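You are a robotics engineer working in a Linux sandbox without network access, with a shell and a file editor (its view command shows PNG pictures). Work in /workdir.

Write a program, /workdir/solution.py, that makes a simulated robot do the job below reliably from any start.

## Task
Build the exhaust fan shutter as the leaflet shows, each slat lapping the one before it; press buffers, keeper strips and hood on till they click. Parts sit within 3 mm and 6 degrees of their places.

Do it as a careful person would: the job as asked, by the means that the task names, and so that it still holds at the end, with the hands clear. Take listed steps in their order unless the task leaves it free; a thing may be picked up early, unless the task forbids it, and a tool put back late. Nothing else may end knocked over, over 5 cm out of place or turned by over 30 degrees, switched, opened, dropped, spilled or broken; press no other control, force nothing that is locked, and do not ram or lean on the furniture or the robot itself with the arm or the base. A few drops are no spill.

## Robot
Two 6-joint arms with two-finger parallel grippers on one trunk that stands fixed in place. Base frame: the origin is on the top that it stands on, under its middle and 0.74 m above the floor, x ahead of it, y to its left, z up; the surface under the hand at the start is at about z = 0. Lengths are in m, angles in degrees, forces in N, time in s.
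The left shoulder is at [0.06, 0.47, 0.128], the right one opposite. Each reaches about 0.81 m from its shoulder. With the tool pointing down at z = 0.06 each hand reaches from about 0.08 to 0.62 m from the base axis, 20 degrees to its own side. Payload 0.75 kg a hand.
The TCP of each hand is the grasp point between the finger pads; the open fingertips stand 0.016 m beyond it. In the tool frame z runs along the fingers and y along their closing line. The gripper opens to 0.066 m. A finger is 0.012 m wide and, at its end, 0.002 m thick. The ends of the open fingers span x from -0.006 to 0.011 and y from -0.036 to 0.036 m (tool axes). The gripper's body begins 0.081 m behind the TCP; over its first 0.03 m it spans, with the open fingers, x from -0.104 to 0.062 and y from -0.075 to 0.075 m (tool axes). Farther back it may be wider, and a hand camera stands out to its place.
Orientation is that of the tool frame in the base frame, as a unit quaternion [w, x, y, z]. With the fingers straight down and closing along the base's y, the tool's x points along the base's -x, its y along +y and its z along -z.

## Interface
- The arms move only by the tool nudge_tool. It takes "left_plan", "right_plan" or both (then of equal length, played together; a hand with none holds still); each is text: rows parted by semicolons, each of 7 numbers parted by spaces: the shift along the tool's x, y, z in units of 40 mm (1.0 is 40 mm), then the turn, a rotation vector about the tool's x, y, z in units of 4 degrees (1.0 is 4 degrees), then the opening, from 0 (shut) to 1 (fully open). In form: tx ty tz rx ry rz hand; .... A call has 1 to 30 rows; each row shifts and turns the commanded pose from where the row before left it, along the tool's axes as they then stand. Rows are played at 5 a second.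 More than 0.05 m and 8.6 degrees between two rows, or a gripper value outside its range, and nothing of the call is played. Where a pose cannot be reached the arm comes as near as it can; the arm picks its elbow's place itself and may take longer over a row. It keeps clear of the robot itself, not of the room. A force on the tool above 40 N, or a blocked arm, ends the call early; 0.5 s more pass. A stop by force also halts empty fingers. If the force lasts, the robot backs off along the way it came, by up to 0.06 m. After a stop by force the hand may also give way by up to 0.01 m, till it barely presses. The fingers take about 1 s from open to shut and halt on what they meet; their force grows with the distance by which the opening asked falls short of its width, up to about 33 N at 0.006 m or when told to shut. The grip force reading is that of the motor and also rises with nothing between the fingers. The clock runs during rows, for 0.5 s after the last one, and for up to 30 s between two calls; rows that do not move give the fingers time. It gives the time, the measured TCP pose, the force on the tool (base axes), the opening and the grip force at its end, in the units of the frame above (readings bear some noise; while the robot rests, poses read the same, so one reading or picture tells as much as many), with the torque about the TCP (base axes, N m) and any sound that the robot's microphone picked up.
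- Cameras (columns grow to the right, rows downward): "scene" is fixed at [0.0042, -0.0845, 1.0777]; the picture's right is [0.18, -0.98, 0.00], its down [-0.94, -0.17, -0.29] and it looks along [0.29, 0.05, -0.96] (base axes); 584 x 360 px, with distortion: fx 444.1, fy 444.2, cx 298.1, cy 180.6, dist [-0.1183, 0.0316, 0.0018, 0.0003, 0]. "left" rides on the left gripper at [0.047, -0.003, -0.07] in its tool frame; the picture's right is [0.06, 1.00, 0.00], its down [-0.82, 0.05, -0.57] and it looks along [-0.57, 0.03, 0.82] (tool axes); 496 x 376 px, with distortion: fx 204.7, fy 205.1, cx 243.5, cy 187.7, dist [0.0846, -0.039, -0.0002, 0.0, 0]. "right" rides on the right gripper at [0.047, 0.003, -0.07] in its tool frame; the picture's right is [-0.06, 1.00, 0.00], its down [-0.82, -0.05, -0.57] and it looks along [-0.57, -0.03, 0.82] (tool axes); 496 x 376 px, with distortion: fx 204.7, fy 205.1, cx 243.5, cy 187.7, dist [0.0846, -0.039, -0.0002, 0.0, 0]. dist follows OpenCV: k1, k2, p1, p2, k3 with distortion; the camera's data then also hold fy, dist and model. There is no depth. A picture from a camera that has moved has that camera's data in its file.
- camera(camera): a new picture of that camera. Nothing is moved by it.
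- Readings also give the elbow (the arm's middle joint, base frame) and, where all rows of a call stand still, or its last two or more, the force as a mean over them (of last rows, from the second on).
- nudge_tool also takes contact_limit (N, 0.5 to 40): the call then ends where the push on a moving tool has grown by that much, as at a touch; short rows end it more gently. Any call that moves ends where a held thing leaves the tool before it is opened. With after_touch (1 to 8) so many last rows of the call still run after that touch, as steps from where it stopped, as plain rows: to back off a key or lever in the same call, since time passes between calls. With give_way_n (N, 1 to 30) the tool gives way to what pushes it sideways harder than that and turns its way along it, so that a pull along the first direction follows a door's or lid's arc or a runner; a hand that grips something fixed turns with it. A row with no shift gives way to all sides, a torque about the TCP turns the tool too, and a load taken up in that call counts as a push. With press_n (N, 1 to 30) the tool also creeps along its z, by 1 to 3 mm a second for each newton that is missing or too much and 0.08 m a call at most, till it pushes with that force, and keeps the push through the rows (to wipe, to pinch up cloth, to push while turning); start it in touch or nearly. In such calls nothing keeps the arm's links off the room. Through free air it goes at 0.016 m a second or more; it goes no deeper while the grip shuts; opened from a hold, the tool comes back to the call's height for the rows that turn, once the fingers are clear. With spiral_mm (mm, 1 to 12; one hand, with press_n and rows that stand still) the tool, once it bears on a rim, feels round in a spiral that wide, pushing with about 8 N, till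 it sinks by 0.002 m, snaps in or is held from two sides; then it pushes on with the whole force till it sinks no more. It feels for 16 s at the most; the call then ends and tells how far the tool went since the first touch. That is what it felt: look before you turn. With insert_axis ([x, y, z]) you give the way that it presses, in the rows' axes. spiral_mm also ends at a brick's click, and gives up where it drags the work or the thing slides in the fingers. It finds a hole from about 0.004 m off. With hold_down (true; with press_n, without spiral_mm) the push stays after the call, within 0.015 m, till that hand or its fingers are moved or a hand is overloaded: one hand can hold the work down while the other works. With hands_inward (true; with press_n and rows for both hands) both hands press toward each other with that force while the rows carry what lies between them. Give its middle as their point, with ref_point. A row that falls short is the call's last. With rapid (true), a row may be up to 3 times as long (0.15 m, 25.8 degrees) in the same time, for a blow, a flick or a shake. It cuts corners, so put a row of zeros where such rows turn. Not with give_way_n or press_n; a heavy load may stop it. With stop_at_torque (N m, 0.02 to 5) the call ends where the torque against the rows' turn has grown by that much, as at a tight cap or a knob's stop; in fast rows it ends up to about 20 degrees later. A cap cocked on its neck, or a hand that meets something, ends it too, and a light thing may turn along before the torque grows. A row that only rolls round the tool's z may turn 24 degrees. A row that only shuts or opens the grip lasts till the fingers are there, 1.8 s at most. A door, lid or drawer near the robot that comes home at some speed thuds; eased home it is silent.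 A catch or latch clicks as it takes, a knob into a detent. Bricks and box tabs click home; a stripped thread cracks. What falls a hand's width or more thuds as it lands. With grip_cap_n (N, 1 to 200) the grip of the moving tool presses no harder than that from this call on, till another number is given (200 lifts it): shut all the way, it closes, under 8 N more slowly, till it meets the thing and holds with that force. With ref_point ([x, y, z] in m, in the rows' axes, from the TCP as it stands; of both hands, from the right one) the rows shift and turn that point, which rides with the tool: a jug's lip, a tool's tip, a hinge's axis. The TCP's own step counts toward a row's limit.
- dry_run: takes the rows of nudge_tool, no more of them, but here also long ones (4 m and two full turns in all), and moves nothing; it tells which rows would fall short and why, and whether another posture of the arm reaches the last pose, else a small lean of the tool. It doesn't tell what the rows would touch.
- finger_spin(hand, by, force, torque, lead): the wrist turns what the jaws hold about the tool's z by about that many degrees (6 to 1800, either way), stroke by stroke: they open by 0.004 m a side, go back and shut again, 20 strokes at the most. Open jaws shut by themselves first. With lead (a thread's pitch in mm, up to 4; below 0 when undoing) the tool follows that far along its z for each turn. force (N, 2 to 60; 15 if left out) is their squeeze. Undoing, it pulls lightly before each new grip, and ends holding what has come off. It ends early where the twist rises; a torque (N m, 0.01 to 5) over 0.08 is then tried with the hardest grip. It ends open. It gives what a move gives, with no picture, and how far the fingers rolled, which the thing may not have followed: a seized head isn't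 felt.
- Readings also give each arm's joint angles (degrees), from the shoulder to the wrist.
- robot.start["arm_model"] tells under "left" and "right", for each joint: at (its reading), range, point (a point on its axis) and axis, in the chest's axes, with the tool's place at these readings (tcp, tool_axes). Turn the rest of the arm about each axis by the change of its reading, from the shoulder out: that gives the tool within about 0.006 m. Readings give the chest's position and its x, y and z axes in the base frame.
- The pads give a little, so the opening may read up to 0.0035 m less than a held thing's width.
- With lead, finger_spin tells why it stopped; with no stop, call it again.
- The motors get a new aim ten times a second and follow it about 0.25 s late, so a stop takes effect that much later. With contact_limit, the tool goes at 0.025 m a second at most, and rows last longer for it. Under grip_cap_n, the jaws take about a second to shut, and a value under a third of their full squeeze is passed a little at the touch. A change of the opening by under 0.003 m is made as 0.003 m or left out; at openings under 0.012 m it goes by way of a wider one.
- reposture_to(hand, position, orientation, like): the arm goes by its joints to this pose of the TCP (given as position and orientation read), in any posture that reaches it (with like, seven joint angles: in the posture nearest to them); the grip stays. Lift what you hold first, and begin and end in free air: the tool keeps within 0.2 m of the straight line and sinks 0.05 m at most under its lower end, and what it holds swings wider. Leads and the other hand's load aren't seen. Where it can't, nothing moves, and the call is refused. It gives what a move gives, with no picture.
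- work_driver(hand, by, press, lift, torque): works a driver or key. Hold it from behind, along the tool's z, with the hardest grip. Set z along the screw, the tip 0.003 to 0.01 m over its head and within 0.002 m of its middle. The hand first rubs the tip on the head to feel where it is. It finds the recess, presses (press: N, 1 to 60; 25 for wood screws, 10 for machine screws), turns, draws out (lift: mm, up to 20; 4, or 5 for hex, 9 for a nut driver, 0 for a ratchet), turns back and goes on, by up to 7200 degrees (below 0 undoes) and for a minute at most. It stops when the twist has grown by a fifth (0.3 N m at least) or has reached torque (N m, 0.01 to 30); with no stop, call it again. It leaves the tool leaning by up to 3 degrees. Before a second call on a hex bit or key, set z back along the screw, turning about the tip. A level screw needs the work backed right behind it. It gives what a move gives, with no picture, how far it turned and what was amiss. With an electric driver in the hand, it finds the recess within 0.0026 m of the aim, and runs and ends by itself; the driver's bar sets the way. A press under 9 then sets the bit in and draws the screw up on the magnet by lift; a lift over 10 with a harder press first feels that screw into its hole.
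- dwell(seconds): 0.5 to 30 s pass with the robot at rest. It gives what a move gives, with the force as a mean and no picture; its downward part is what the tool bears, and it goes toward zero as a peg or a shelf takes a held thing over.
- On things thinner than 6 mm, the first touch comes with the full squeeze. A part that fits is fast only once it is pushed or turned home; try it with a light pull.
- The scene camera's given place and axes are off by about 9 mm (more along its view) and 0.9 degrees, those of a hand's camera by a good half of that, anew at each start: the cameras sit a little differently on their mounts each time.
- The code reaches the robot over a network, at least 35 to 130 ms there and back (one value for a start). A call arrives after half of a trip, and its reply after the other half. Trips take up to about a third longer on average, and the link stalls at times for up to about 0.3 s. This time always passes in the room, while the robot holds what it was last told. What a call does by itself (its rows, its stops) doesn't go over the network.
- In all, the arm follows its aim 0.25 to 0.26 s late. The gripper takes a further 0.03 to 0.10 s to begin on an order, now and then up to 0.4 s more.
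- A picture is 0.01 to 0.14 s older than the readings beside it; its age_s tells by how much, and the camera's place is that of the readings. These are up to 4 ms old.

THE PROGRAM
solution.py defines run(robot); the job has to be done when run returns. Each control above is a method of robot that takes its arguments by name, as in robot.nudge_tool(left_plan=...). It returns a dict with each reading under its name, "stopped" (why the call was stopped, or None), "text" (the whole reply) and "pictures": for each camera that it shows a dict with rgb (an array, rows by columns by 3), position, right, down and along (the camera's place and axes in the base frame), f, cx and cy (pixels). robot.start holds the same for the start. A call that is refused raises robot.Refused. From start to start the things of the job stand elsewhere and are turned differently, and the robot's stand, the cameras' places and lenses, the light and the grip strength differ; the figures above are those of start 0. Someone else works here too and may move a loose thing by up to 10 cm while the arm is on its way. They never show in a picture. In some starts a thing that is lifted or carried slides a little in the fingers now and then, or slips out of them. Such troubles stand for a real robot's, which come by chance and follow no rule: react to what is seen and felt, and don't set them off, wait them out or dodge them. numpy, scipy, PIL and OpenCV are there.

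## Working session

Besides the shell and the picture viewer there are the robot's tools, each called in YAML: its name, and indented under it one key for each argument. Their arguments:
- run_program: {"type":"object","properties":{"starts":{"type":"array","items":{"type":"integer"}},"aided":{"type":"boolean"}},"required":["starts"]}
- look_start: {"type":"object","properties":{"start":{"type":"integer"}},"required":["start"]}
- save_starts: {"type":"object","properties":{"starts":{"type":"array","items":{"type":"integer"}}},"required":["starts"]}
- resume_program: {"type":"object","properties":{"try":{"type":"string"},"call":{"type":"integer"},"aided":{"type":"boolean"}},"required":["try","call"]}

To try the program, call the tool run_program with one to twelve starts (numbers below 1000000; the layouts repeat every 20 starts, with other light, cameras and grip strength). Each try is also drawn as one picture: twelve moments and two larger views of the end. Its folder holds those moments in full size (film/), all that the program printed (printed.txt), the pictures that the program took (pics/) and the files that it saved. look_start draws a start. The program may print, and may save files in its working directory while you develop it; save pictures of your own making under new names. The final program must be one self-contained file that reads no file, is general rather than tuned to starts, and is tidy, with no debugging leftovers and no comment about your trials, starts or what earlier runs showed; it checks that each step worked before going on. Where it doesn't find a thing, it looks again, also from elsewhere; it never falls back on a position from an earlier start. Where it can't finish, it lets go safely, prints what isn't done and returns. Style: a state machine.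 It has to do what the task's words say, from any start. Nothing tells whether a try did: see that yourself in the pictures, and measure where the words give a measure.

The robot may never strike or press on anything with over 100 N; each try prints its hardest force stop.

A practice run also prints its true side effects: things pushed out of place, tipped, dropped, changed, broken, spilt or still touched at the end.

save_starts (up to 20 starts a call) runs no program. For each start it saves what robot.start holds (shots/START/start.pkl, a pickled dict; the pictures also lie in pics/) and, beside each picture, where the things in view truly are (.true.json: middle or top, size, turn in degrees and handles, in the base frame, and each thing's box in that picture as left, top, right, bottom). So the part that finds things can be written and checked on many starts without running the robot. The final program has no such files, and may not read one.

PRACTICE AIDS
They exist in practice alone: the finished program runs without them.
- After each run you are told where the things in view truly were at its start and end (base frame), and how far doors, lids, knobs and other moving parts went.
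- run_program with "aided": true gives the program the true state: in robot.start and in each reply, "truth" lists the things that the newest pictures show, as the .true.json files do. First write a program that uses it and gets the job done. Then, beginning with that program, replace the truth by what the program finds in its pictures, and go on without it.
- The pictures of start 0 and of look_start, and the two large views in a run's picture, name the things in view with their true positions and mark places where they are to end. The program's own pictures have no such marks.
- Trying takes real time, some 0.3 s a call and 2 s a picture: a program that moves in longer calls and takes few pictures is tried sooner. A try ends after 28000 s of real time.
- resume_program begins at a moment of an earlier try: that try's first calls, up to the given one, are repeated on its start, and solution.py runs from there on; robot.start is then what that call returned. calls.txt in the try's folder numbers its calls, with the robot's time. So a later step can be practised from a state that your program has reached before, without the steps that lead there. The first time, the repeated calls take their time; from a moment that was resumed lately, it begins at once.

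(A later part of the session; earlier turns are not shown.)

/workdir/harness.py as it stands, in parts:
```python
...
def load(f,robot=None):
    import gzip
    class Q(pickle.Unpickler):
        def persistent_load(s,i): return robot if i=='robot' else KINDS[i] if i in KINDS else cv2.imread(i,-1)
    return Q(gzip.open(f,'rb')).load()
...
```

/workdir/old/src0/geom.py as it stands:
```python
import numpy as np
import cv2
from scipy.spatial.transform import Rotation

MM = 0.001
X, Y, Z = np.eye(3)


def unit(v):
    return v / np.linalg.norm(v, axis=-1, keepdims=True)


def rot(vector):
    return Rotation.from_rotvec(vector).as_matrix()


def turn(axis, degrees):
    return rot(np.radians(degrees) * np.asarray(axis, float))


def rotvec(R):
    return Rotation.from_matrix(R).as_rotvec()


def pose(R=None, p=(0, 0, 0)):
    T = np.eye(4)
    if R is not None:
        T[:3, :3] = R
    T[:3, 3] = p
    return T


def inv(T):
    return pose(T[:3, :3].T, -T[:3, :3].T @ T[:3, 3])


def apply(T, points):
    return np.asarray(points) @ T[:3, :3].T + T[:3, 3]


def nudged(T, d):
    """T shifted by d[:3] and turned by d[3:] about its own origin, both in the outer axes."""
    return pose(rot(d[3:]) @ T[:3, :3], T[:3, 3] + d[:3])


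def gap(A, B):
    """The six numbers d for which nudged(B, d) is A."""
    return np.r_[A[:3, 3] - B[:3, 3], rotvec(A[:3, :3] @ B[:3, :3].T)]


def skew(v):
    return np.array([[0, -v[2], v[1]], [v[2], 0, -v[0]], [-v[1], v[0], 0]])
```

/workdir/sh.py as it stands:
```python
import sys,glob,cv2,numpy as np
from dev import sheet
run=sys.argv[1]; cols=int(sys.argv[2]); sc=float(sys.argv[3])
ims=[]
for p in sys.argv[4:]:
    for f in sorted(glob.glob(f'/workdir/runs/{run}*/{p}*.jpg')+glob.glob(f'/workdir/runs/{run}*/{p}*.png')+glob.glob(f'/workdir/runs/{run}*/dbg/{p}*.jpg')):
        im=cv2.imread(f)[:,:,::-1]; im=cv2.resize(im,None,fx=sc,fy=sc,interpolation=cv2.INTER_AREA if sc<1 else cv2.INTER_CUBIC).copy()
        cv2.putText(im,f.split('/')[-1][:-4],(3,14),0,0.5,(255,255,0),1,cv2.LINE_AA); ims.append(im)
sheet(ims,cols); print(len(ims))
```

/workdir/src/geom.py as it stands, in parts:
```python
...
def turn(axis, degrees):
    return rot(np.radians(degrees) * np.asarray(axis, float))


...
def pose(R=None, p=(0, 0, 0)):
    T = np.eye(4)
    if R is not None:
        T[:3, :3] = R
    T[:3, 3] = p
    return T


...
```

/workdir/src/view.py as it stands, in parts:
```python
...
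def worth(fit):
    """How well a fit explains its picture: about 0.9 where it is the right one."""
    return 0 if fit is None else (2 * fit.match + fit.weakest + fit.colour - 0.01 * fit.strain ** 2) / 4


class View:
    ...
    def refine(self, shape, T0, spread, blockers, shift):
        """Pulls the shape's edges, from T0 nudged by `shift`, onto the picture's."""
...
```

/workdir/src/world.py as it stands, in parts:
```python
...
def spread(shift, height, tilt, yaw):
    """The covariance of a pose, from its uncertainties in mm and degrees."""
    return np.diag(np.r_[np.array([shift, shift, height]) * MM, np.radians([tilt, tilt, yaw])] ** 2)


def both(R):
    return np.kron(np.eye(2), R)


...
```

View /workdir/v/m.png

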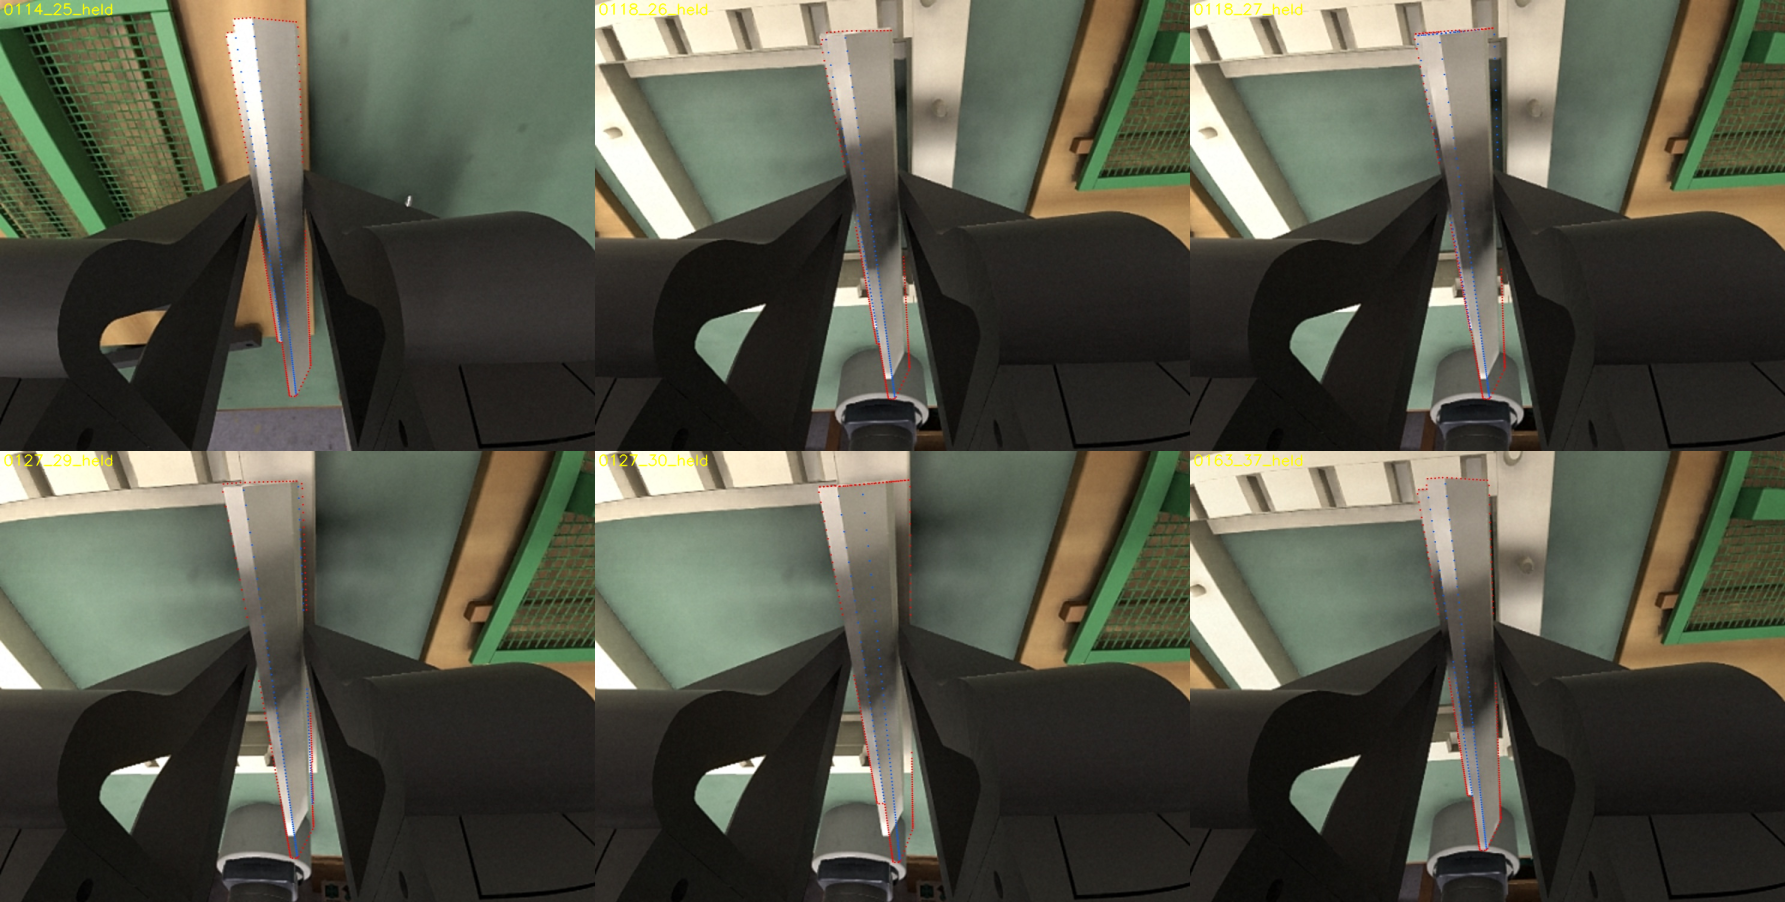

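```bash
cd /workdir && python - <<'E'
import pickle,numpy as np
np.set_printoptions(linewidth=200,suppress=True,precision=1)
M=pickle.load(open('runs/024_start14/moves.pkl','rb'))
for n,k,o in M:
    if 247<=n<=256 or 126<=n<=129 or 318<=n<=321:
        s='left' if 'left_plan' in k else 'right'
        print(n,s,len(k[s+'_plan'].split(';')),np.array(o[s+'_position'])*1e3,o[s+'_wrist_force'],o[s+'_joint angles'],o[s+'_gripper_width'])
E
python sh.py 024_start14 3 0.6 '0246*held*' '0248*held*' '0271*exam*' '0285*held*' '0304*held*' '0313*held*'; sed -n 1,206p src/view.py
```

```text
126 right 2 [278.7 -41.9  57.5] [-5.4, -10.2, 36.4] [63.0, 28.6, 0.0, 82.1, -0.2, 68.1, -122.1] 0.017
128 right 2 [278.9 -41.6  54.5] [1.3, 2.1, 1.4] [63.0, 29.1, 0.0, 81.8, -0.2, 68.2, -122.4] 0.0168
129 right 2 [279.  -41.6  55.3] [0.7, 0.6, -1.5] [63.0, 29.1, 0.0, 81.7, -0.2, 68.5, -122.4] 0.0168
247 left 12 [206.1  74.6  89.3] [-0.4, 1.0, 0.8] [71.2, 16.6, 0.0, 94.9, -3.4, 68.8, -20.4] 0.0168
249 left 4 [180.3  74.5  85.8] [1.7, -1.7, 0.5] [74.5, 14.8, 0.0, 98.2, -3.2, 66.2, -16.0] 0.0168
250 left 5 [178.5  73.6  68.8] [0.2, 3.2, 12.2] [74.6, 16.5, 0.0, 99.3, -2.8, 63.8, -16.7] 0.0168
251 left 2 [178.5  73.7  68.7] [-2.0, 9.2, 22.0] [74.6, 16.5, 0.0, 99.3, -2.8, 63.8, -16.8] 0.0168
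252 left 2 [178.7  73.8  68.6] [-2.6, 17.5, 26.3] [74.2, 16.5, 0.0, 99.3, -2.0, 63.8, -17.6] 0.0168
253 left 2 [178.7  73.9  68.4] [-2.9, 18.0, 30.0] [74.2, 16.5, 0.0, 99.3, -2.0, 63.9, -17.6] 0.0168
254 left 2 [178.9  73.8  67.2] [1.3, -0.6, 0.2] [74.1, 16.6, 0.0, 99.3, -1.9, 63.8, -17.4] 0.0168
255 left 2 [178.3  73.7  68.1] [-0.1, -0.7, -1.1] [74.2, 16.6, 0.0, 99.2, -2.0, 64.0, -17.2] 0.0168
256 left 4 [178.5  74.   87.4] [0.7, -1.4, -2.2] [74.2, 15.2, 0.0, 97.3, -2.0, 67.5, -17.2] 0.0168
318 left 6 [176.7  71.5  53. ] [-0.8, 4.5, 30.6] [74.9, 19.6, 0.0, 97.9, -2.9, 64.8, -16.5] 0.0168
319 left 2 [176.7  71.6  52.9] [-1.5, 4.0, -2.6] [74.9, 19.6, 0.0, 97.9, -2.9, 64.8, -16.4] 0.0168
320 left 2 [176.7  71.5  52.9] [-1.0, 3.8, -2.0] [74.9, 19.6, 0.0, 97.9, -2.9, 64.8, -16.4] 0.0168
321 left 3 [177.   70.3  53.9] [-0.2, 1.5, 0.0] [74.9, 19.6, 0.0, 97.7, -2.9, 64.8, -16.4] 0.0218
6
from src.shape import *

MAT_COLOUR = np.array([105.0, 120.0, 98.0])


def ramp(x, zero, one):
    return np.clip((x - zero) / (one - zero), 0, 1)


def colour_gain(rgb):
    """The factors that bring a camera's colours to those in which the tints below are given."""
    pixels = cv2.blur(rgb, (3, 3))[::3, ::3].reshape(-1, 3) + 1.0
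    red, blue = np.log(pixels[:, 0] / pixels[:, 1]), np.log(pixels[:, 2] / pixels[:, 1])
    mat = (red < -0.05) & (red > -0.28) & (blue < -0.05) & (blue > -0.35) & (pixels[:, 1] > 60)
    return MAT_COLOUR / np.median(pixels[mat], 0) if mat.sum() > 300 else np.ones(3)


def leverage(jac):
    """Weights, 1 on average, that let a few short edges count as much as many long ones."""
    weight = np.ones(len(jac))
    for _ in range(2):
        share = ((jac @ np.linalg.inv((jac.T * weight) @ jac / len(jac) + 0.5 * np.eye(6))) * jac).sum(1) + 1e-6
        weight = np.clip(weight * share / (weight * share).mean(), 0.2, 8)
    return weight / weight.mean()


def worth(fit):
    """How well a fit explains its picture: about 0.9 where it is the right one."""
    return 0 if fit is None else (2 * fit.match + fit.weakest + fit.colour - 0.01 * fit.strain ** 2) / 4


class View:
    """One picture of a hand's camera. Points and poses here are in the camera's own axes."""

    def __init__(self, picture, gain):
        self.rgb = picture["rgb"]
        self.focal = np.array([picture["f"], picture["fy"]])
        self.centre = np.array([picture["cx"], picture["cy"]]) - 0.5
        self.dist = np.array(picture["dist"], float)
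        self.image = cv2.GaussianBlur((self.rgb * gain).astype(np.float32), (0, 0), 0.6)
        self.free = np.zeros(self.rgb.shape[:2], np.uint8)
        self.free[3:-3, 3:-3] = 1
        self.maps, self.stance = {}, None

    @property
    def camera(self):
        """The camera's pose in the base frame, as well as it is known by now."""
        return self.stance.body.camera(self.stance.q)

    def project(self, points):
        x, y = (points[..., k] / np.maximum(points[..., 2], 1e-4) for k in (0, 1))
        r2 = np.minimum(x * x + y * y, 2.8)
        k1, k2, p1, p2, k3 = self.dist
        gain = 1 + r2 * (k1 + r2 * (k2 + r2 * k3)) + 2 * p1 * np.clip(y, -2, 2) + 2 * p2 * np.clip(x, -2, 2)
        pixels = np.stack([x * gain + p2 * r2, y * gain + p1 * r2], -1) * self.focal + self.centre
        return np.where(points[..., 2:] > 0.005, np.clip(pixels, -5000, 5000), -5000)

    def rays(self, pixels):
        K = np.array([[self.focal[0], 0, self.centre[0]], [0, self.focal[1], self.centre[1]], [0, 0, 1]])
        flat = cv2.undistortPointsIter(np.array(pixels, float).reshape(-1, 1, 2), K, self.dist, None, None, (3, 30, 1e-9))
        return np.c_[flat[:, 0], np.ones(len(flat))]

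    def hide(self, outline):
        points = np.linspace(outline, np.roll(outline, -1, 0), 4, endpoint=False, axis=1).reshape(-1, 3)
        cv2.fillPoly(self.free, [np.round(self.project(points)).astype(np.int32)], 0)

    def hide_round(self, points):
        if points[:, 2].min() > 0.01:
            cv2.fillConvexPoly(self.free, cv2.convexHull(np.round(self.project(points)).astype(np.int32)), 0)

    @staticmethod
    def read(image, pixels, method=cv2.INTER_LINEAR):
        if pixels.size == 0:
            return np.zeros(pixels.shape[:-1] + image.shape[2:])
        grid = pixels.astype(np.float32).reshape(len(pixels), -1, 2)
        return cv2.remap(image, grid, None, method).reshape(pixels.shape[:-1] + image.shape[2:])

    def shows(self, pixels):
        return self.read(self.free, pixels, cv2.INTER_NEAREST) > 0

    def tint(self, name, blur=0.0):
        """How well each pixel fits a tint, from 0 to 1."""
        if (name, blur) not in self.maps:
            r, g, b = np.moveaxis(self.image, 2, 0)
            red, blue = np.log((r + 8) / (g + 8)), np.log((b + 8) / (g + 8))
            if blur:
                found = cv2.GaussianBlur(self.tint(name), (0, 0), blur)
            elif name == "pale":
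                found = ramp(red, -0.07, -0.02) * ramp(red, 0.19, 0.13) * ramp(g, 50, 75) * ramp(blue, -0.42, -0.32)
            elif name == "dark":
                found = ramp(red, 0.2, 0.13) * ramp(g, 170, 130) * ramp(blue, -0.22, -0.15)
                found = ramp(red, -0.10, -0.05) * np.maximum(found, ramp(g, 45, 32) * ramp(red, 0.7, 0.55))
            elif name == "black":
                found = ramp(g, 75, 50)
            elif name == "green":
                found = ramp(red, -0.24, -0.36)
            elif name == "mat":
                found = ramp(red, -0.03, -0.07) * ramp(red, -0.32, -0.26) * ramp(g, 30, 45)
            elif name == "red":
                found = ramp(red, 0.5, 0.8) * ramp(red + blue, 0.1, 0.35)
            else:
                found = ramp(red, 0.12, 0.18) * ramp(red, 0.62, 0.52) * ramp(blue, -0.25, -0.33)
            self.maps[name, blur] = found.astype(np.float32)
        return self.maps[name, blur]

    def edges(self, shape, T, blockers, spacing):
        """The edge points of a shape at T that nothing hides, in the shape's own axes."""
        points, across, rim = shape.edges(inv(T)[:3, 3], spacing / self.focal[0])
        seen = self.shows(self.project(apply(T, points)))
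        for other, place in blockers:
            eye = inv(place)[:3, 3]
            seen &= other.cast(eye, apply(inv(place) @ T, points) - eye, -0.7 * MM)[0] > 1
        return points[seen], across[seen] / self.focal[0], rim[seen]

    def search(self, shape, T, spread, blockers, rng):
        """A few shifts of T, drawn within the covariance `spread`, at which the rims part the tint from the rest."""
        points, across, rim = self.edges(shape, T, blockers, shape.spacing)
        if rim.sum() < 8:
            return []
        root = np.linalg.cholesky(spread + 1e-12 * np.eye(6))
        jac = self.jacobian(T, points[rim], across[rim])[0] @ root
        picks = np.searchsorted(np.cumsum(leverage(jac)), (np.arange(90) + 0.5) / 90 * len(jac))
        points, across, jac = points[rim][picks] @ T[:3, :3].T, across[rim][picks] @ T[:3, :3].T, jac[picks]
        draws = rng.normal(size=(1500, 6)) * rng.uniform(0.3, 1.5, (1500, 1))
        for blur in (4.0, 3.0, 2.0, 1.2, 1.2):
            shifts = draws @ root.T
            turned = Rotation.from_rotvec(shifts[:, 3:]).as_matrix().transpose(0, 2, 1)
            inner, outer = (self.project((points + s * (blur + 0.5) * across) @ turned + (T[:3, 3] + shifts[:, None, :3]))
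                            for s in (-1, 1))
            image = self.tint(shape.tint, blur * 0.7)
            contrast = (self.read(image, inner) - self.read(image, outer)) * (self.shows(inner) & self.shows(outer))
            best = np.argsort(0.006 * (draws ** 2).sum(1) - contrast.mean(1))
            kept = []
            for draw in draws[best[:150]]:
                if all(np.abs(jac @ (draw - other)).mean() > 0.7 * blur for other in kept) and len(kept) < 10:
                    kept.append(draw)
            local = np.linalg.cholesky(np.linalg.inv(jac.T @ jac / len(jac) / (0.6 * blur) ** 2 + 6 * np.eye(6)))
            draws = np.vstack([kept] + [k + rng.normal(size=(n, 6)) @ local.T * rng.uniform(0.3, 1, (n, 1))
                                        for k, n in zip(kept, (200, 120, 80) + (40,) * 7)])
        return [root @ draw for draw in kept[:3]]

    def jacobian(self, T, points, across):
        """How each edge moves across itself (px) as T is nudged; also its pixels and its normals there."""
        at = apply(T, points)
        pixels = self.project(at)
        along = unit(self.project(at + 1e-4 * unit(np.cross(at, across @ T[:3, :3].T))) - pixels)
        normals = along[:, ::-1] * (1, -1)
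        normals *= np.sign(((self.project(at + across @ T[:3, :3].T) - pixels) * normals).sum(1))[:, None]
        slope = np.stack([((self.project(at + 1e-5 * axis) - pixels) * normals).sum(1) / 1e-5 for axis in (X, Y, Z)], 1)
        return np.c_[slope, np.cross(at - T[:3, 3], slope)], pixels, normals

    def steps(self, pixels, normals, rim, tint, reach):
        """Where along each normal the colour makes a step, and how likely each step is the edge sought."""
        offsets = np.arange(-reach - 1, reach + 1.01, 0.5)
        line = pixels[:, None] + normals[:, None] * offsets[:, None]
        colours = sum(self.read(self.image, line + k * normals[:, None, ::-1] * (1, -1), cv2.INTER_CUBIC) for k in (-1, 0, 1)) / 3
        slope = np.linalg.norm(colours[:, 2:] - colours[:, :-2], axis=2)
        before, here, after = slope[:, :-2], slope[:, 1:-1], slope[:, 2:]
        peak = (here > before) & (here >= after) & self.shows(line[:, 2:-2])
        where = offsets[2:-2] + peak * 0.25 * (before - after) / np.minimum(before - 2 * here + after, -1e-6)
        weight = peak * ramp(here / (colours[:, 2:-2].mean(2) + 40), 0.025, 0.11)
        inside = self.read(self.tint(tint), line[:, 2:-2] - 1.8 * normals[:, None])
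        return where, weight * np.where(rim[:, None], 0.15 + 0.85 * inside, 1)

    def refine(self, shape, T0, spread, blockers, shift):
        """Pulls the shape's edges, from T0 nudged by `shift`, onto the picture's."""
        T, prior = nudged(T0, shift), np.linalg.inv(spread + 1e-12 * np.eye(6))
        scale = np.repeat([3 * MM, np.radians(3)], 3)
        for widths in ((2.5, 2.0, 1.5, 1.2), (1.2, 1.0, 0.8, 0.8)):
            points, across, rim = self.edges(shape, T, blockers, shape.spacing)
            if len(points) < 8:
                return None
            jac, pixels, normals = self.jacobian(T, points, across)
            where, weight = self.steps(pixels, normals, rim, shape.tint, 2 * widths[0] + 1)
            worth = leverage(jac * scale) * np.where(rim, 1, 0.6)
            step, pull = np.zeros(6), prior @ gap(T0, T)
            for width in widths:
                like = weight * np.exp(-0.5 * ((where - (jac @ step)[:, None]) / width) ** 2)
                total = like.sum(1)
                found, trust = (like * where).sum(1) / (total + 1e-9), total / (total + 0.15)
                weighted = jac.T * trust * worth / max(1, len(jac) / 50) / (0.6 * width) ** 2
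                step = np.linalg.solve(weighted @ jac + prior, weighted @ found + pull)
            alone = step + np.linalg.solve(weighted @ jac + 0.02 * prior, weighted @ (found - jac @ step))
            T, measured = nudged(T, step), nudged(T, alone)
        miss, worth = gap(T, T0), worth / worth.sum()
        close = np.minimum(1.15 * trust, 1) * np.exp(-0.5 * ((found - jac @ step) / 1.2) ** 2)
        inside = self.read(self.tint(shape.tint), pixels + normals * (jac @ step - 1.5)[:, None])
        slack = 0.3 * np.diag(scale ** -2)
        weakest = eigh((jac.T * worth * close) @ jac + slack, (jac.T * worth) @ jac + slack, eigvals_only=True)[0]
        return SimpleNamespace(T=T, measured=measured, information=weighted @ jac, count=len(jac), match=worth @ close,
                               weakest=weakest, colour=(worth * rim) @ inside / (worth @ rim + 1e-9),
                               strain=np.sqrt(miss @ prior @ miss))

    def fit(self, shape, T, spread, blockers=(), enough=0.0):
        """The pose near T, within the covariance `spread`, at which the shape best explains the picture; or None.

        While the best fit is not worth `enough`, it starts again from a little way to each side."""
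        shifts = [np.zeros(6)]
        if np.sqrt(np.trace(spread[:3, :3]) + 0.08 ** 2 * np.trace(spread[3:, 3:])) / T[2, 3] * self.focal[0] > 2:
            shifts += self.search(shape, T, spread, blockers, np.random.default_rng(0))
        best = max((self.refine(shape, T, spread, blockers, shift) for shift in shifts), key=worth)
        for reach in (2 * MM, 4 * MM):
            if best and worth(best) < enough:
                shifts = [gap(best.T, T) + side * reach * spread[k] / spread[k, k] for k in (0, 1) for side in (-1, 1)]
                best = max([best] + [self.refine(shape, T, spread, blockers, shift) for shift in shifts], key=worth)
        return best
```

View /workdir/v/m.png

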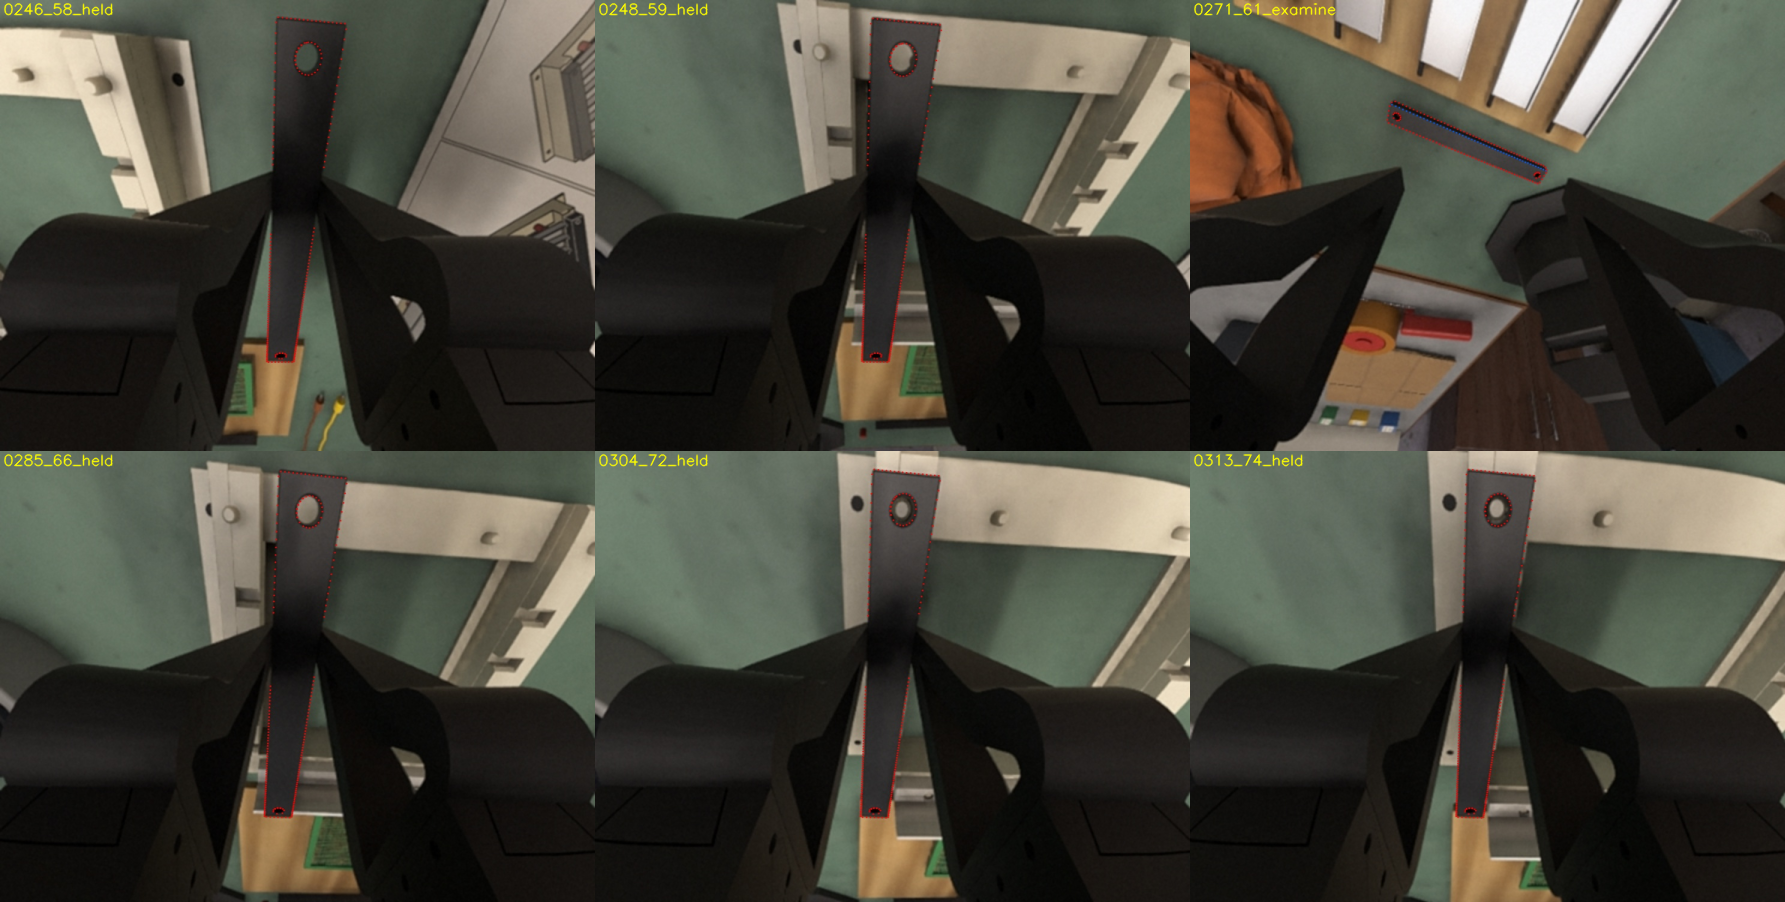

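```bash
cd /workdir && awk '/STATE route hood/{f=1} f' runs/024_start18/detail.txt | cut -c1-250 | head -24; python sh.py 024_start18 3 0.6 '012[0-9]*' ; cat > t18.py <<'E'
from harness import *
import harness as H,glob
for n in ('0114*held','0118_26_held','0127_29_held','0163*held','0186*held'):
    f=glob.glob('runs/024_start14/dbg/'+n+'.pkl')[0]; v,(kind,fit,T0)=load(f)
    if n.startswith('0127'): T0=first
    if n.startswith('0118'): first=T0
    m=v.stance.body.mount; cov=both(m[:3,:3].T)@spread(1.5,1.5,1.5,1.5)@both(m[:3,:3])
    held=m@T0; R=[]; t=time.time()
    for dz in (0,4,8,12):
      for dx in (0,-5,5):
        for p in (0,-4,4):
            g=pose(p=np.array([dx,0,dz])*MM)@pose(turn(Y,p))@held
            ft=v.refine(kind.shape,inv(m)@g,cov,(),np.zeros(6)); R.append((worth(ft),gap(m@ft.T,held)*U,ft))
    R.sort(key=lambda r:-r[0]); print(n,time.time()-t)
    for r in R[:4]: print('   %.2f'%r[0],r[1].round(1))
E
python t18.py; cat src/body.py
```

```text
118 STATE route hood 0 t=227.4 real=329
118   route inf 8.47
118 STATE hand_over hood 0 t=227.4 real=329
118   meeting 0.75 (array([[ 0.99, -0.09, -0.09,  0.25],       [-0.  ,  0.73, -0.69,  0.16],       [ 0.12,  0.68,  0.72,  0.13],       [ 0.  ,  0.  ,  0.  ,  1.  ]]), array([[ 1.  ,  0.  ,  0.  ,  0.04],       [ 0.  , -1.  ,  0.  ,  0.  ],       [ 0.
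120   held W0.72 m0.76 w0.57 c0.80 s0.6 n194 [-0.2 -0.2 -0.4 -0.5 -0.1  0.1]
124   sight hood W0.56 m0.59 w0.51 c0.68 s3.4 n196 [ 2.5 -4.6 14.1 -0.6  0.4 -0.4]
130   grip 6.3 18
130 PRINT hood, hand_over: the fingers did not close on it as they should
130 STATE recover hood 0 t=252.4 real=367
132 STATE set_down hood 0 t=254.7 real=372
132   parking 4.39 [[-0.98  0.   -0.17  0.15] [ 0.    1.    0.    0.18] [ 0.17  0.   -0.98  0.02] [ 0.    0.    0.    1.  ]]
135     ! stopped in row 2 (left hand): the held thing left the tool; the commanded pose is now the measured one the left wrist leant on something, up to 5 N | stopped in row 2 (left hand): the held thing left the tool; the commanded pose is now the 
135 PRINT hood, set_down: the left arm was stopped: stopped in row 2 (left hand): the held thing left the tool; the commanded pose is now the measured one
135 STATE recover hood 0 t=262.8 real=386
138 STATE find hood 0 t=267.4 real=393
138   leads [(0.79, [0.431, 0.311]), (0.75, [0.239, 0.311]), (0.74, [0.302, 0.311]), (0.74, [0.182, -0.292]), (0.68, [0.491, 0.311])]
138   vantage left 3.21 (20, 0, 18, 0, np.float64(0.19))
140   examine hood 0.299 54 [46. 38. 47. 51. 42. 54. 45. 37.] W0.54 m0.47 w0.46 c0.90 s3.4 n84
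140   vantage left 3.14 (0, 0, 27, 0, np.float64(0.22))
142   examine hood 0.678 168 [58. 49. 46. 50. 45. 45. 48. 44.] W0.58 m0.51 w0.45 c0.88 s2.3 n117
142   vantage left 3.21 (-20, 0, 18, 0, np.float64(0.19))
144   examine hood 0.418 168 [39. 34. 27. 25. 34. 27. 24. 28.] W0.39 m0.40 w0.31 c0.57 s3.4 n134
144   vantage left 3.21 (20, 0, 18, 0, np.float64(0.19))
145     ! stopped in row 5 (left hand): the arm was blocked; the commanded pose is now the measured one stops so far: 1 | stopped in row 5 (left hand): the arm was blocked; the commanded pose is now the measured one
2
0114*held 0.4350309371948242
   0.90 [ 0.1 -0.3 -0.9 -0.5  0.2  0.3]
   0.87 [ 0.1 -0.3 -0.9 -0.5  0.2  0.3]
   0.87 [ 0.1 -0.3 -0.8 -0.5  0.2  0.3]
   0.73 [ 0.1 -0.3 -0.9 -0.5  0.3  0.3]
0118_26_held 0.45898008346557617
   0.90 [ 0.4  0.1  3.9 -0.6  3.4 -0.3]
   0.89 [ 0.6 -0.4  6.2 -0.4  3.5 -0.3]
   0.86 [ 0.6  0.2  3.4 -0.8  3.8 -0.2]
   0.75 [ 0.6  0.4  6.5 -1.9  3.4 -0.2]
0127_29_held 0.4778292179107666
   0.76 [ 0.6  0.4  0.2 -2.4  4.4  0.1]
   0.67 [ 1.1 -1.7  6.8  4.2  4.9 -0. ]
   0.66 [ 1.2 -1.7  6.6  4.2  5.  -0. ]
   0.64 [ 0.1 -1.3  4.4  4.1  2.9 -0.3]
0163*held 0.41803455352783203
   0.77 [ 5.4  0.1 -0.4  0.1 -0.2 -0.2]
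   0.76 [-0.   0.1 -0.6 -0.2  0.1  0. ]
   0.75 [ 0.4 -0.   1.4 -0.2  0.8  0. ]
   0.75 [-0.2  0.2 -0.4 -0.4 -0.2 -0. ]
0186*held 0.4240608215332031
   0.79 [ 0.4  0.3 -1.  -0.3  0.9  0.1]
   0.77 [-0.3 -0.2  1.   0.1 -0.8 -0.2]
   0.77 [ 0.3 -0.4  2.1  0.1  0.2 -0. ]
   0.72 [ 0.1  0.3 -1.5 -0.3  0.4  0.1]
from src.kin import *
from src.view import *

FULL_OPENING = 0.066
TIP = 0.016
USUAL_LOAD = np.array([0, 4.5, 3, 0, 0, 0])
# Spread of an arm's unknown errors: joint offsets, give under its weight, place of its base, place of its camera.
ERROR_SPREAD = np.r_[np.radians([1.0, 1.5, 1.5, 3.0, 3.0, 3.0]), np.radians([0.3, 0.3, 1.0, 1.0]),
                     [3 * MM] * 3, np.radians([0.3] * 2), [1.2 * MM] * 3, np.radians([0.5] * 3)]


class Fingers:
    """The outline of the two open fingers in the tool's axes, in the manner of a Shape."""

    tint, spacing = "black", 4.0
    OUTLINE = np.array([(15.1, 14.4, -14), (8.8, 2.3, 16), (-0.95, 0, 16), (-17.65, 4.6, -30)]) * MM

    @classmethod
    def edges(cls, eye, spacing):
        share = np.linspace(0.07, 0.95, 16)[:, None]
        points, across = [], []
        for side in (-1, 1):
            outline = (cls.OUTLINE + Y * FULL_OPENING / 2) * (1, side, 1)
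            for head, tail in (outline[:2], outline[2:]):
                points.append(head + (tail - head) * share)
                rays = points[-1] - eye
                across.append(side * unit(np.cross(rays, tail - head)) * np.linalg.norm(rays, axis=1)[:, None])
        return np.vstack(points), np.vstack(across), np.ones(4 * len(share), bool)

    @classmethod
    def covers(cls, opening):
        """Closed outlines round all that the fingers and their knuckles hide from the camera."""
        finger = [(11, 2, 17.5), (9, -1, 17.5), (-2, -1, 17.5), (-10.3, 1, -6), (-18.7, 3, -30), (-27, 3, -54), (0, 0.5, -82),
                  (22, 27, -44), (16.4, 14.6, -14)]
        knuckle = [(32, 8, -51), (32.3, 19.5, -52), (30.5, 24.5, -54), (26, 27, -57), (22, 27.5, -60), (19, 29, -70),
                   (10, 34, -79), (10, 2, -79)]
        return [(np.array(outline) * MM + Y * opening / 2) * (1, side, 1) for outline in (finger, knuckle) for side in (-1, 1)]


class Body:
    """Where an arm's fingers and camera truly are, given its readings."""

    def __init__(self, start, side):
        self.side = side
        self.chain = Chain(start["arm_model"][side], start["chest position"])
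        self.gain = colour_gain(start["pictures"][side]["rgb"])
        self.told_mount = inv(self.read_pose(start)) @ self.told_camera(start["pictures"][side])
        self.mount = self.told_mount
        self.errors = np.zeros(len(ERROR_SPREAD))

    def read_pose(self, reply):
        w, x, y, z = reply[self.side + "_orientation"]
        return pose(Rotation.from_quat([x, y, z, w]).as_matrix(), reply[self.side + "_position"])

    @staticmethod
    def told_camera(picture):
        axes = np.c_[picture["right"], picture["down"], picture["along"]]
        return pose(Rotation.from_matrix(axes).as_matrix(), picture["position"])

    def joints(self, reply):
        """The joint angles of a reply, refined by the finer reading of the tool's pose."""
        q = np.radians(reply[self.side + "_joint angles"])[JOINTS]
        weight = np.repeat([1 / (0.1 * MM), 1 / np.radians(0.04)], 3)
        J, miss = self.chain.jacobian(q) * weight[:, None], gap(self.read_pose(reply), self.chain.forward(q)) * weight
        return q + np.linalg.solve(J.T @ J + np.eye(6) / np.radians(0.1) ** 2, J.T @ miss)

    def find_fingers(self, picture):
        """Learns from the open fingers in a picture how the camera sits on the hand."""
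        view = View(picture, self.gain)
        found = view.fit(Fingers, inv(self.told_mount), np.diag(np.repeat([6 * MM, np.radians(0.3)], 3) ** 2))
        if found:
            self.mount = inv(found.T)
        return found

    def offsets(self, q, errors):
        return errors[:6] + np.r_[0, errors[6:10], 0] * (self.chain.weight_torque(q) - USUAL_LOAD)

    def ends(self, errors):
        base = nudged(pose(p=self.chain.points[1]), np.r_[errors[10:15], 0]) @ pose(p=-self.chain.points[1])
        return base, nudged(np.eye(4), errors[15:])

    def tool(self, q, errors=None):
        errors = self.errors if errors is None else errors
        base, hand = self.ends(errors)
        return base @ self.chain.forward(q + self.offsets(q, errors)) @ hand

    def camera(self, q, errors=None):
        return self.tool(q, errors) @ self.mount

    def view(self, picture, reply):
        """A picture as a View, with the stance of the arm that took it."""
        view = View(picture, self.gain)
        for outline in Fingers.covers(reply[self.side + "_gripper_width"]):
            view.hide(apply(inv(self.mount), outline))
        q = self.joints(reply)
        camera = self.camera(q)
        slopes = np.array([gap(self.camera(q, self.errors + d), camera) for d in 1e-5 * np.eye(len(self.errors))]).T / 1e-5
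        view.stance = SimpleNamespace(body=self, q=q, slopes=slopes)
        return view
```

View /workdir/v/m.png

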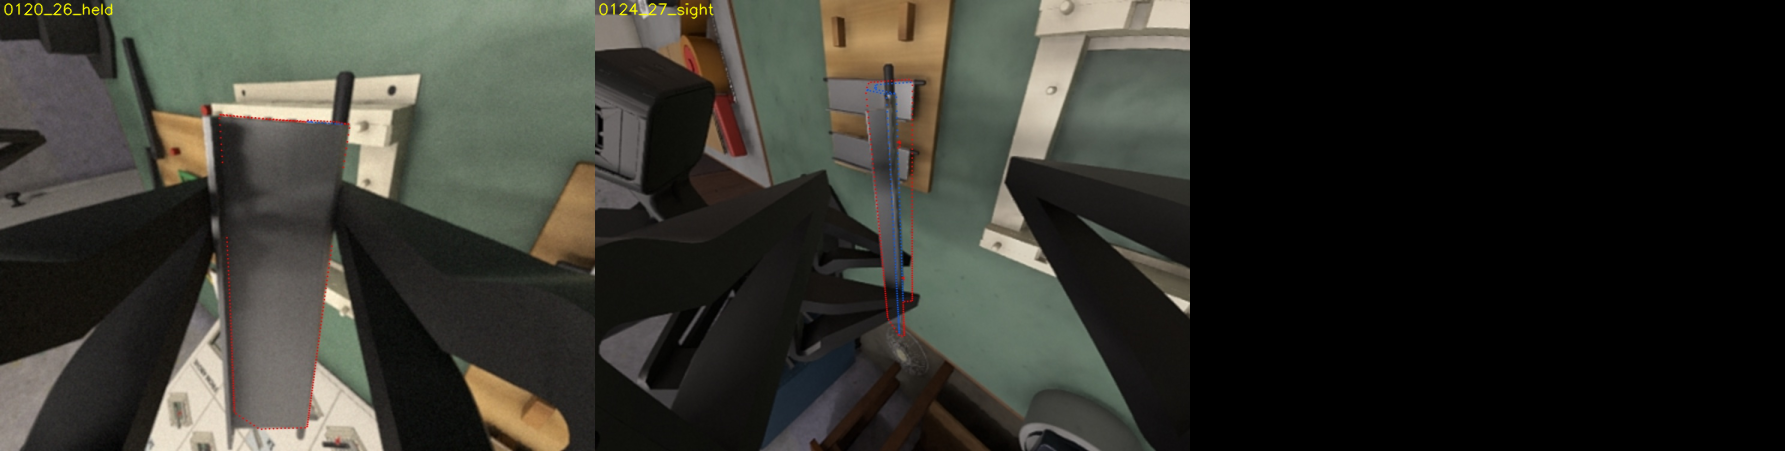

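```bash
cd /workdir && cat src/shape.py src/geom.py ed.py; sed -n 168,182p src/hand.py
```

```text
from src.geom import *


def prism(axis, low, high, profile, tint):
    """A convex profile, given in the two axes that follow `axis`, drawn out along it. Lengths are in mm."""
    profile = np.array(profile, float)
    n = len(profile)
    corners = np.zeros((2 * n, 3))
    corners[:, [(axis + 1) % 3, (axis + 2) % 3]] = np.tile(profile, (2, 1))
    corners[:, axis] = np.repeat(sorted((low, high)), n)
    corners *= MM
    along, i = np.eye(3)[axis], np.arange(n)
    normals = unit(np.cross(corners[(i + 1) % n] - corners[i], along))
    normals *= np.sign(((corners[i] - corners.mean(0)) * normals).sum(1))[:, None]
    normals = np.vstack([normals, -along, along])
    edges = np.vstack([np.c_[i, (i + 1) % n, i, [n] * n], np.c_[n + i, n + (i + 1) % n, i, [n + 1] * n],
                       np.c_[i, n + i, i, (i - 1) % n]])
    return SimpleNamespace(corners=corners, normals=normals, levels=(corners @ normals.T).max(0), edges=edges, tint=tint)


def box(x0, x1, y0, y1, z0, z1, tint):
    return prism(2, z0, z1, [(x0, y0), (x1, y0), (x1, y1), (x0, y1)], tint)


def rod(axis, low, high, a, b, radius, tint, sides=12):
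    around = np.arange(sides) * 2 * np.pi / sides
    radius *= (1 + 1 / np.cos(np.pi / sides)) / 2
    return prism(axis, low, high, np.c_[a + radius * np.cos(around), b + radius * np.sin(around)], tint)


def moved(solid, T):
    corners, normals = apply(T, solid.corners), solid.normals @ T[:3, :3].T
    return SimpleNamespace(corners=corners, normals=normals, levels=(corners @ normals.T).max(0), edges=solid.edges, tint=solid.tint)


class Shape:
    """A thing's form as a union of convex solids, with what is needed to foretell its edges in a picture."""

    def __init__(self, solids, spacing=4.0):
        self.spacing = spacing
        faces = max(len(s.levels) for s in solids)
        self.tint = solids[0].tint
        self.tints = np.array([s.tint for s in solids] + [""])
        self.normals = np.array([np.resize(s.normals, (faces, 3)) for s in solids])
        self.levels = np.array([np.resize(s.levels, faces) for s in solids])
        self.corners = np.vstack([s.corners for s in solids])
        self.low = np.array([s.corners.min(0) for s in solids])
        self.high = np.array([s.corners.max(0) for s in solids])
        self.heads, self.tails = (np.vstack([s.corners[s.edges[:, k]] for s in solids]) for k in (0, 1))
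        self.faces = [np.vstack([s.normals[s.edges[:, k]] for s in solids]) for k in (2, 3)]
        self.owner = np.concatenate([[i] * len(s.edges) for i, s in enumerate(solids)])

    def clearance(self, points):
        """Roughly how far outside the shape each point lies; below zero inside it."""
        near = np.all((self.low < points.max(0) + 0.01) & (self.high > points.min(0) - 0.01), 1)
        if not near.any():
            return np.full(len(points), 0.01)
        return (self.normals[near] @ points.T - self.levels[near, :, None]).max(1).min(0)

    def cast(self, eye, rays, shrink=0.0):
        """For each ray: how far along it the shape is met, which solid is met, and the normal there."""
        with np.errstate(all="ignore"):
            a, b = (self.low + min(shrink, 0) - eye) / rays[:, None], (self.high - min(shrink, 0) - eye) / rays[:, None]
            ray, solid = np.nonzero(np.minimum(a, b).max(2) <= np.maximum(a, b).min(2))
            slope = np.einsum("nkj,nj->nk", self.normals[solid], rays[ray])
            reach = (self.levels - shrink - self.normals @ eye)[solid] / slope
        enter = np.where(slope < 0, reach, -np.inf)
        face, enter, leave = enter.argmax(1), enter.max(1), np.where(slope >= 0, reach, np.inf).min(1)
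        hits = np.nonzero((enter < leave) & (enter > 0))[0]
        hits = hits[np.argsort(-enter[hits])]
        depth, met, normal = np.full(len(rays), 9.0), np.full(len(rays), -1), np.zeros((len(rays), 3))
        depth[ray[hits]], met[ray[hits]] = enter[hits], solid[hits]
        normal[ray[hits]] = self.normals[solid[hits], face[hits]]
        return depth, met, normal

    def edges(self, eye, spacing):
        """Points on the edges that show from `eye`, about `spacing` radians apart.

        Returns the points, the way across each edge (one radian long, outward at a rim), and whether it is a rim:
        a place where the shape's own tint ends."""
        front = [((eye - self.heads) * n).sum(1) > 0 for n in self.faces]
        sharp = (self.faces[0] * self.faces[1]).sum(1) < 0.8
        edge = np.nonzero((front[0] != front[1]) | (front[0] & front[1] & sharp))[0]
        span, sight = self.tails - self.heads, (self.tails + self.heads) / 2 - eye
        length = (np.linalg.norm(np.cross(span, sight), axis=1) / (sight * sight).sum(1))[edge]
        count = np.floor(length / spacing + edge * 0.618 % 1).astype(int)
        edge = np.repeat(edge, count)
        share = (np.arange(len(edge)) - np.repeat(np.cumsum(count) - count, count) + 0.5) / np.repeat(count, count)
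        points = self.heads[edge] + span[edge] * share[:, None]
        rays = points - eye
        across = unit(np.cross(rays, span[edge])) * np.linalg.norm(rays, axis=1)[:, None]
        sides = [rays - 0.003 * across, rays + 0.003 * across]
        (depth0, met0, normal0), (depth1, met1, normal1) = (self.cast(eye, s) for s in sides)
        step = np.abs(((sides[0] * depth0[:, None] - sides[1] * depth1[:, None]) * normal0).sum(1)) > 1.2 * MM
        tint0, tint1 = self.tints[met0], self.tints[met1]
        shows = (self.cast(eye, rays, 0.05 * MM)[0] > 0.998) & ((met0 == self.owner[edge]) | (met1 == self.owner[edge]))
        shows &= ((normal0 * normal1).sum(1) < 0.8) | step | (tint0 != tint1)
        rim = (tint0 == self.tint) != (tint1 == self.tint)
        across[tint0 != self.tint] *= -1
        self.last = (edge[shows], share[shows])  #DEV
        return points[shows], across[shows], rim[shows]
import itertools
from types import SimpleNamespace

import cv2
import numpy as np
from scipy.linalg import block_diag, eigh
from scipy.ndimage import minimum_filter1d
from scipy.spatial.transform import Rotation

MM = 0.001
X, Y, Z = np.eye(3)


def unit(v):
    return v / np.linalg.norm(v, axis=-1, keepdims=True)


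def rot(vector):
    return Rotation.from_rotvec(vector).as_matrix()


def turn(axis, degrees):
    return rot(np.radians(degrees) * np.asarray(axis, float))


def rotvec(R):
    return Rotation.from_matrix(R).as_rotvec()


def pose(R=None, p=(0, 0, 0)):
    T = np.eye(4)
    if R is not None:
        T[:3, :3] = R
    T[:3, 3] = p
    return T


def inv(T):
    return pose(T[:3, :3].T, -T[:3, :3].T @ T[:3, 3])


def apply(T, points):
    return np.asarray(points) @ T[:3, :3].T + T[:3, 3]


def nudged(T, d):
    """T shifted by d[:3] and turned by d[3:] about its own origin, both in the outer axes."""
    return pose(rot(d[3:]) @ T[:3, :3], T[:3, 3] + d[:3])


def gap(A, B):
    """The six numbers d for which nudged(B, d) is A."""
    return np.r_[A[:3, 3] - B[:3, 3], rotvec(A[:3, :3] @ B[:3, :3].T)]


def skew(v):
    return np.array([[0, -v[2], v[1]], [v[2], 0, -v[0]], [-v[1], v[0], 0]])


def raised(T, height):
    return pose(p=(0, 0, height)) @ T


def angle(a, b):
    """The angle between two directions, in degrees."""
    return np.degrees(np.arccos(np.clip(unit(a) @ unit(b), -1, 1)))


def heading(T):
    """The direction of a pose's x axis seen from above, in degrees."""
    return np.degrees(np.arctan2(T[1, 0], T[0, 0]))


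def wrap(degrees):
    return (degrees + 180) % 360 - 180


def note(*words):  #DEV
    note.out(*words)  #DEV
note.out = lambda *words: None  #DEV
def sub(f,a,b,n=1):
    f='/workdir/src/'+f+'.py' if '.' not in f else f
    s=open(f).read(); assert s.count(a)>=1,(f,a); assert n==0 or s.count(a)==n,(f,a,s.count(a)); open(f,'w').write(s.replace(a,b))
def span(f,a,b,new):
    f='/workdir/src/'+f+'.py'; s=open(f).read(); i=s.index(a); j=s.index(b,i+1); open(f,'w').write(s[:i]+new+s[j:])
            lean = gap(T, now)[3:] / np.radians(1.5)
            if np.abs(miss).max() < 1 and np.abs(lean).max() < 1:
                return True
            J = self.chain.jacobian(self.q)
            J = np.vstack([np.vstack([J[:3] - skew(p) @ J[3:] for p in points @ now[:3, :3].T]) * scale[:, None], J[3:] / np.radians(1.5)])
            miss, best = np.r_[miss, lean], None
            lead = (self.command - self.q) / self.bands(self.q)
            for chosen in itertools.product((0, 1), repeat=6):
                chosen = np.array(chosen, bool)
                step = np.linalg.solve((J * chosen).T @ (J * chosen) + np.eye(6) * 1e3, (J * chosen).T @ miss)
                noise = JOINT_NOISE * chosen * (1.5 - 0.5 * np.clip(lead * np.sign(step), -1, 1))
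                cost = ((J @ step - miss) ** 2).sum() + 0.3 * ((J * noise) ** 2).sum()
                if np.abs(step).max() > np.radians(0.05) and (best is None or cost < best[0]):
                    best = cost, step
            if best is None:
```

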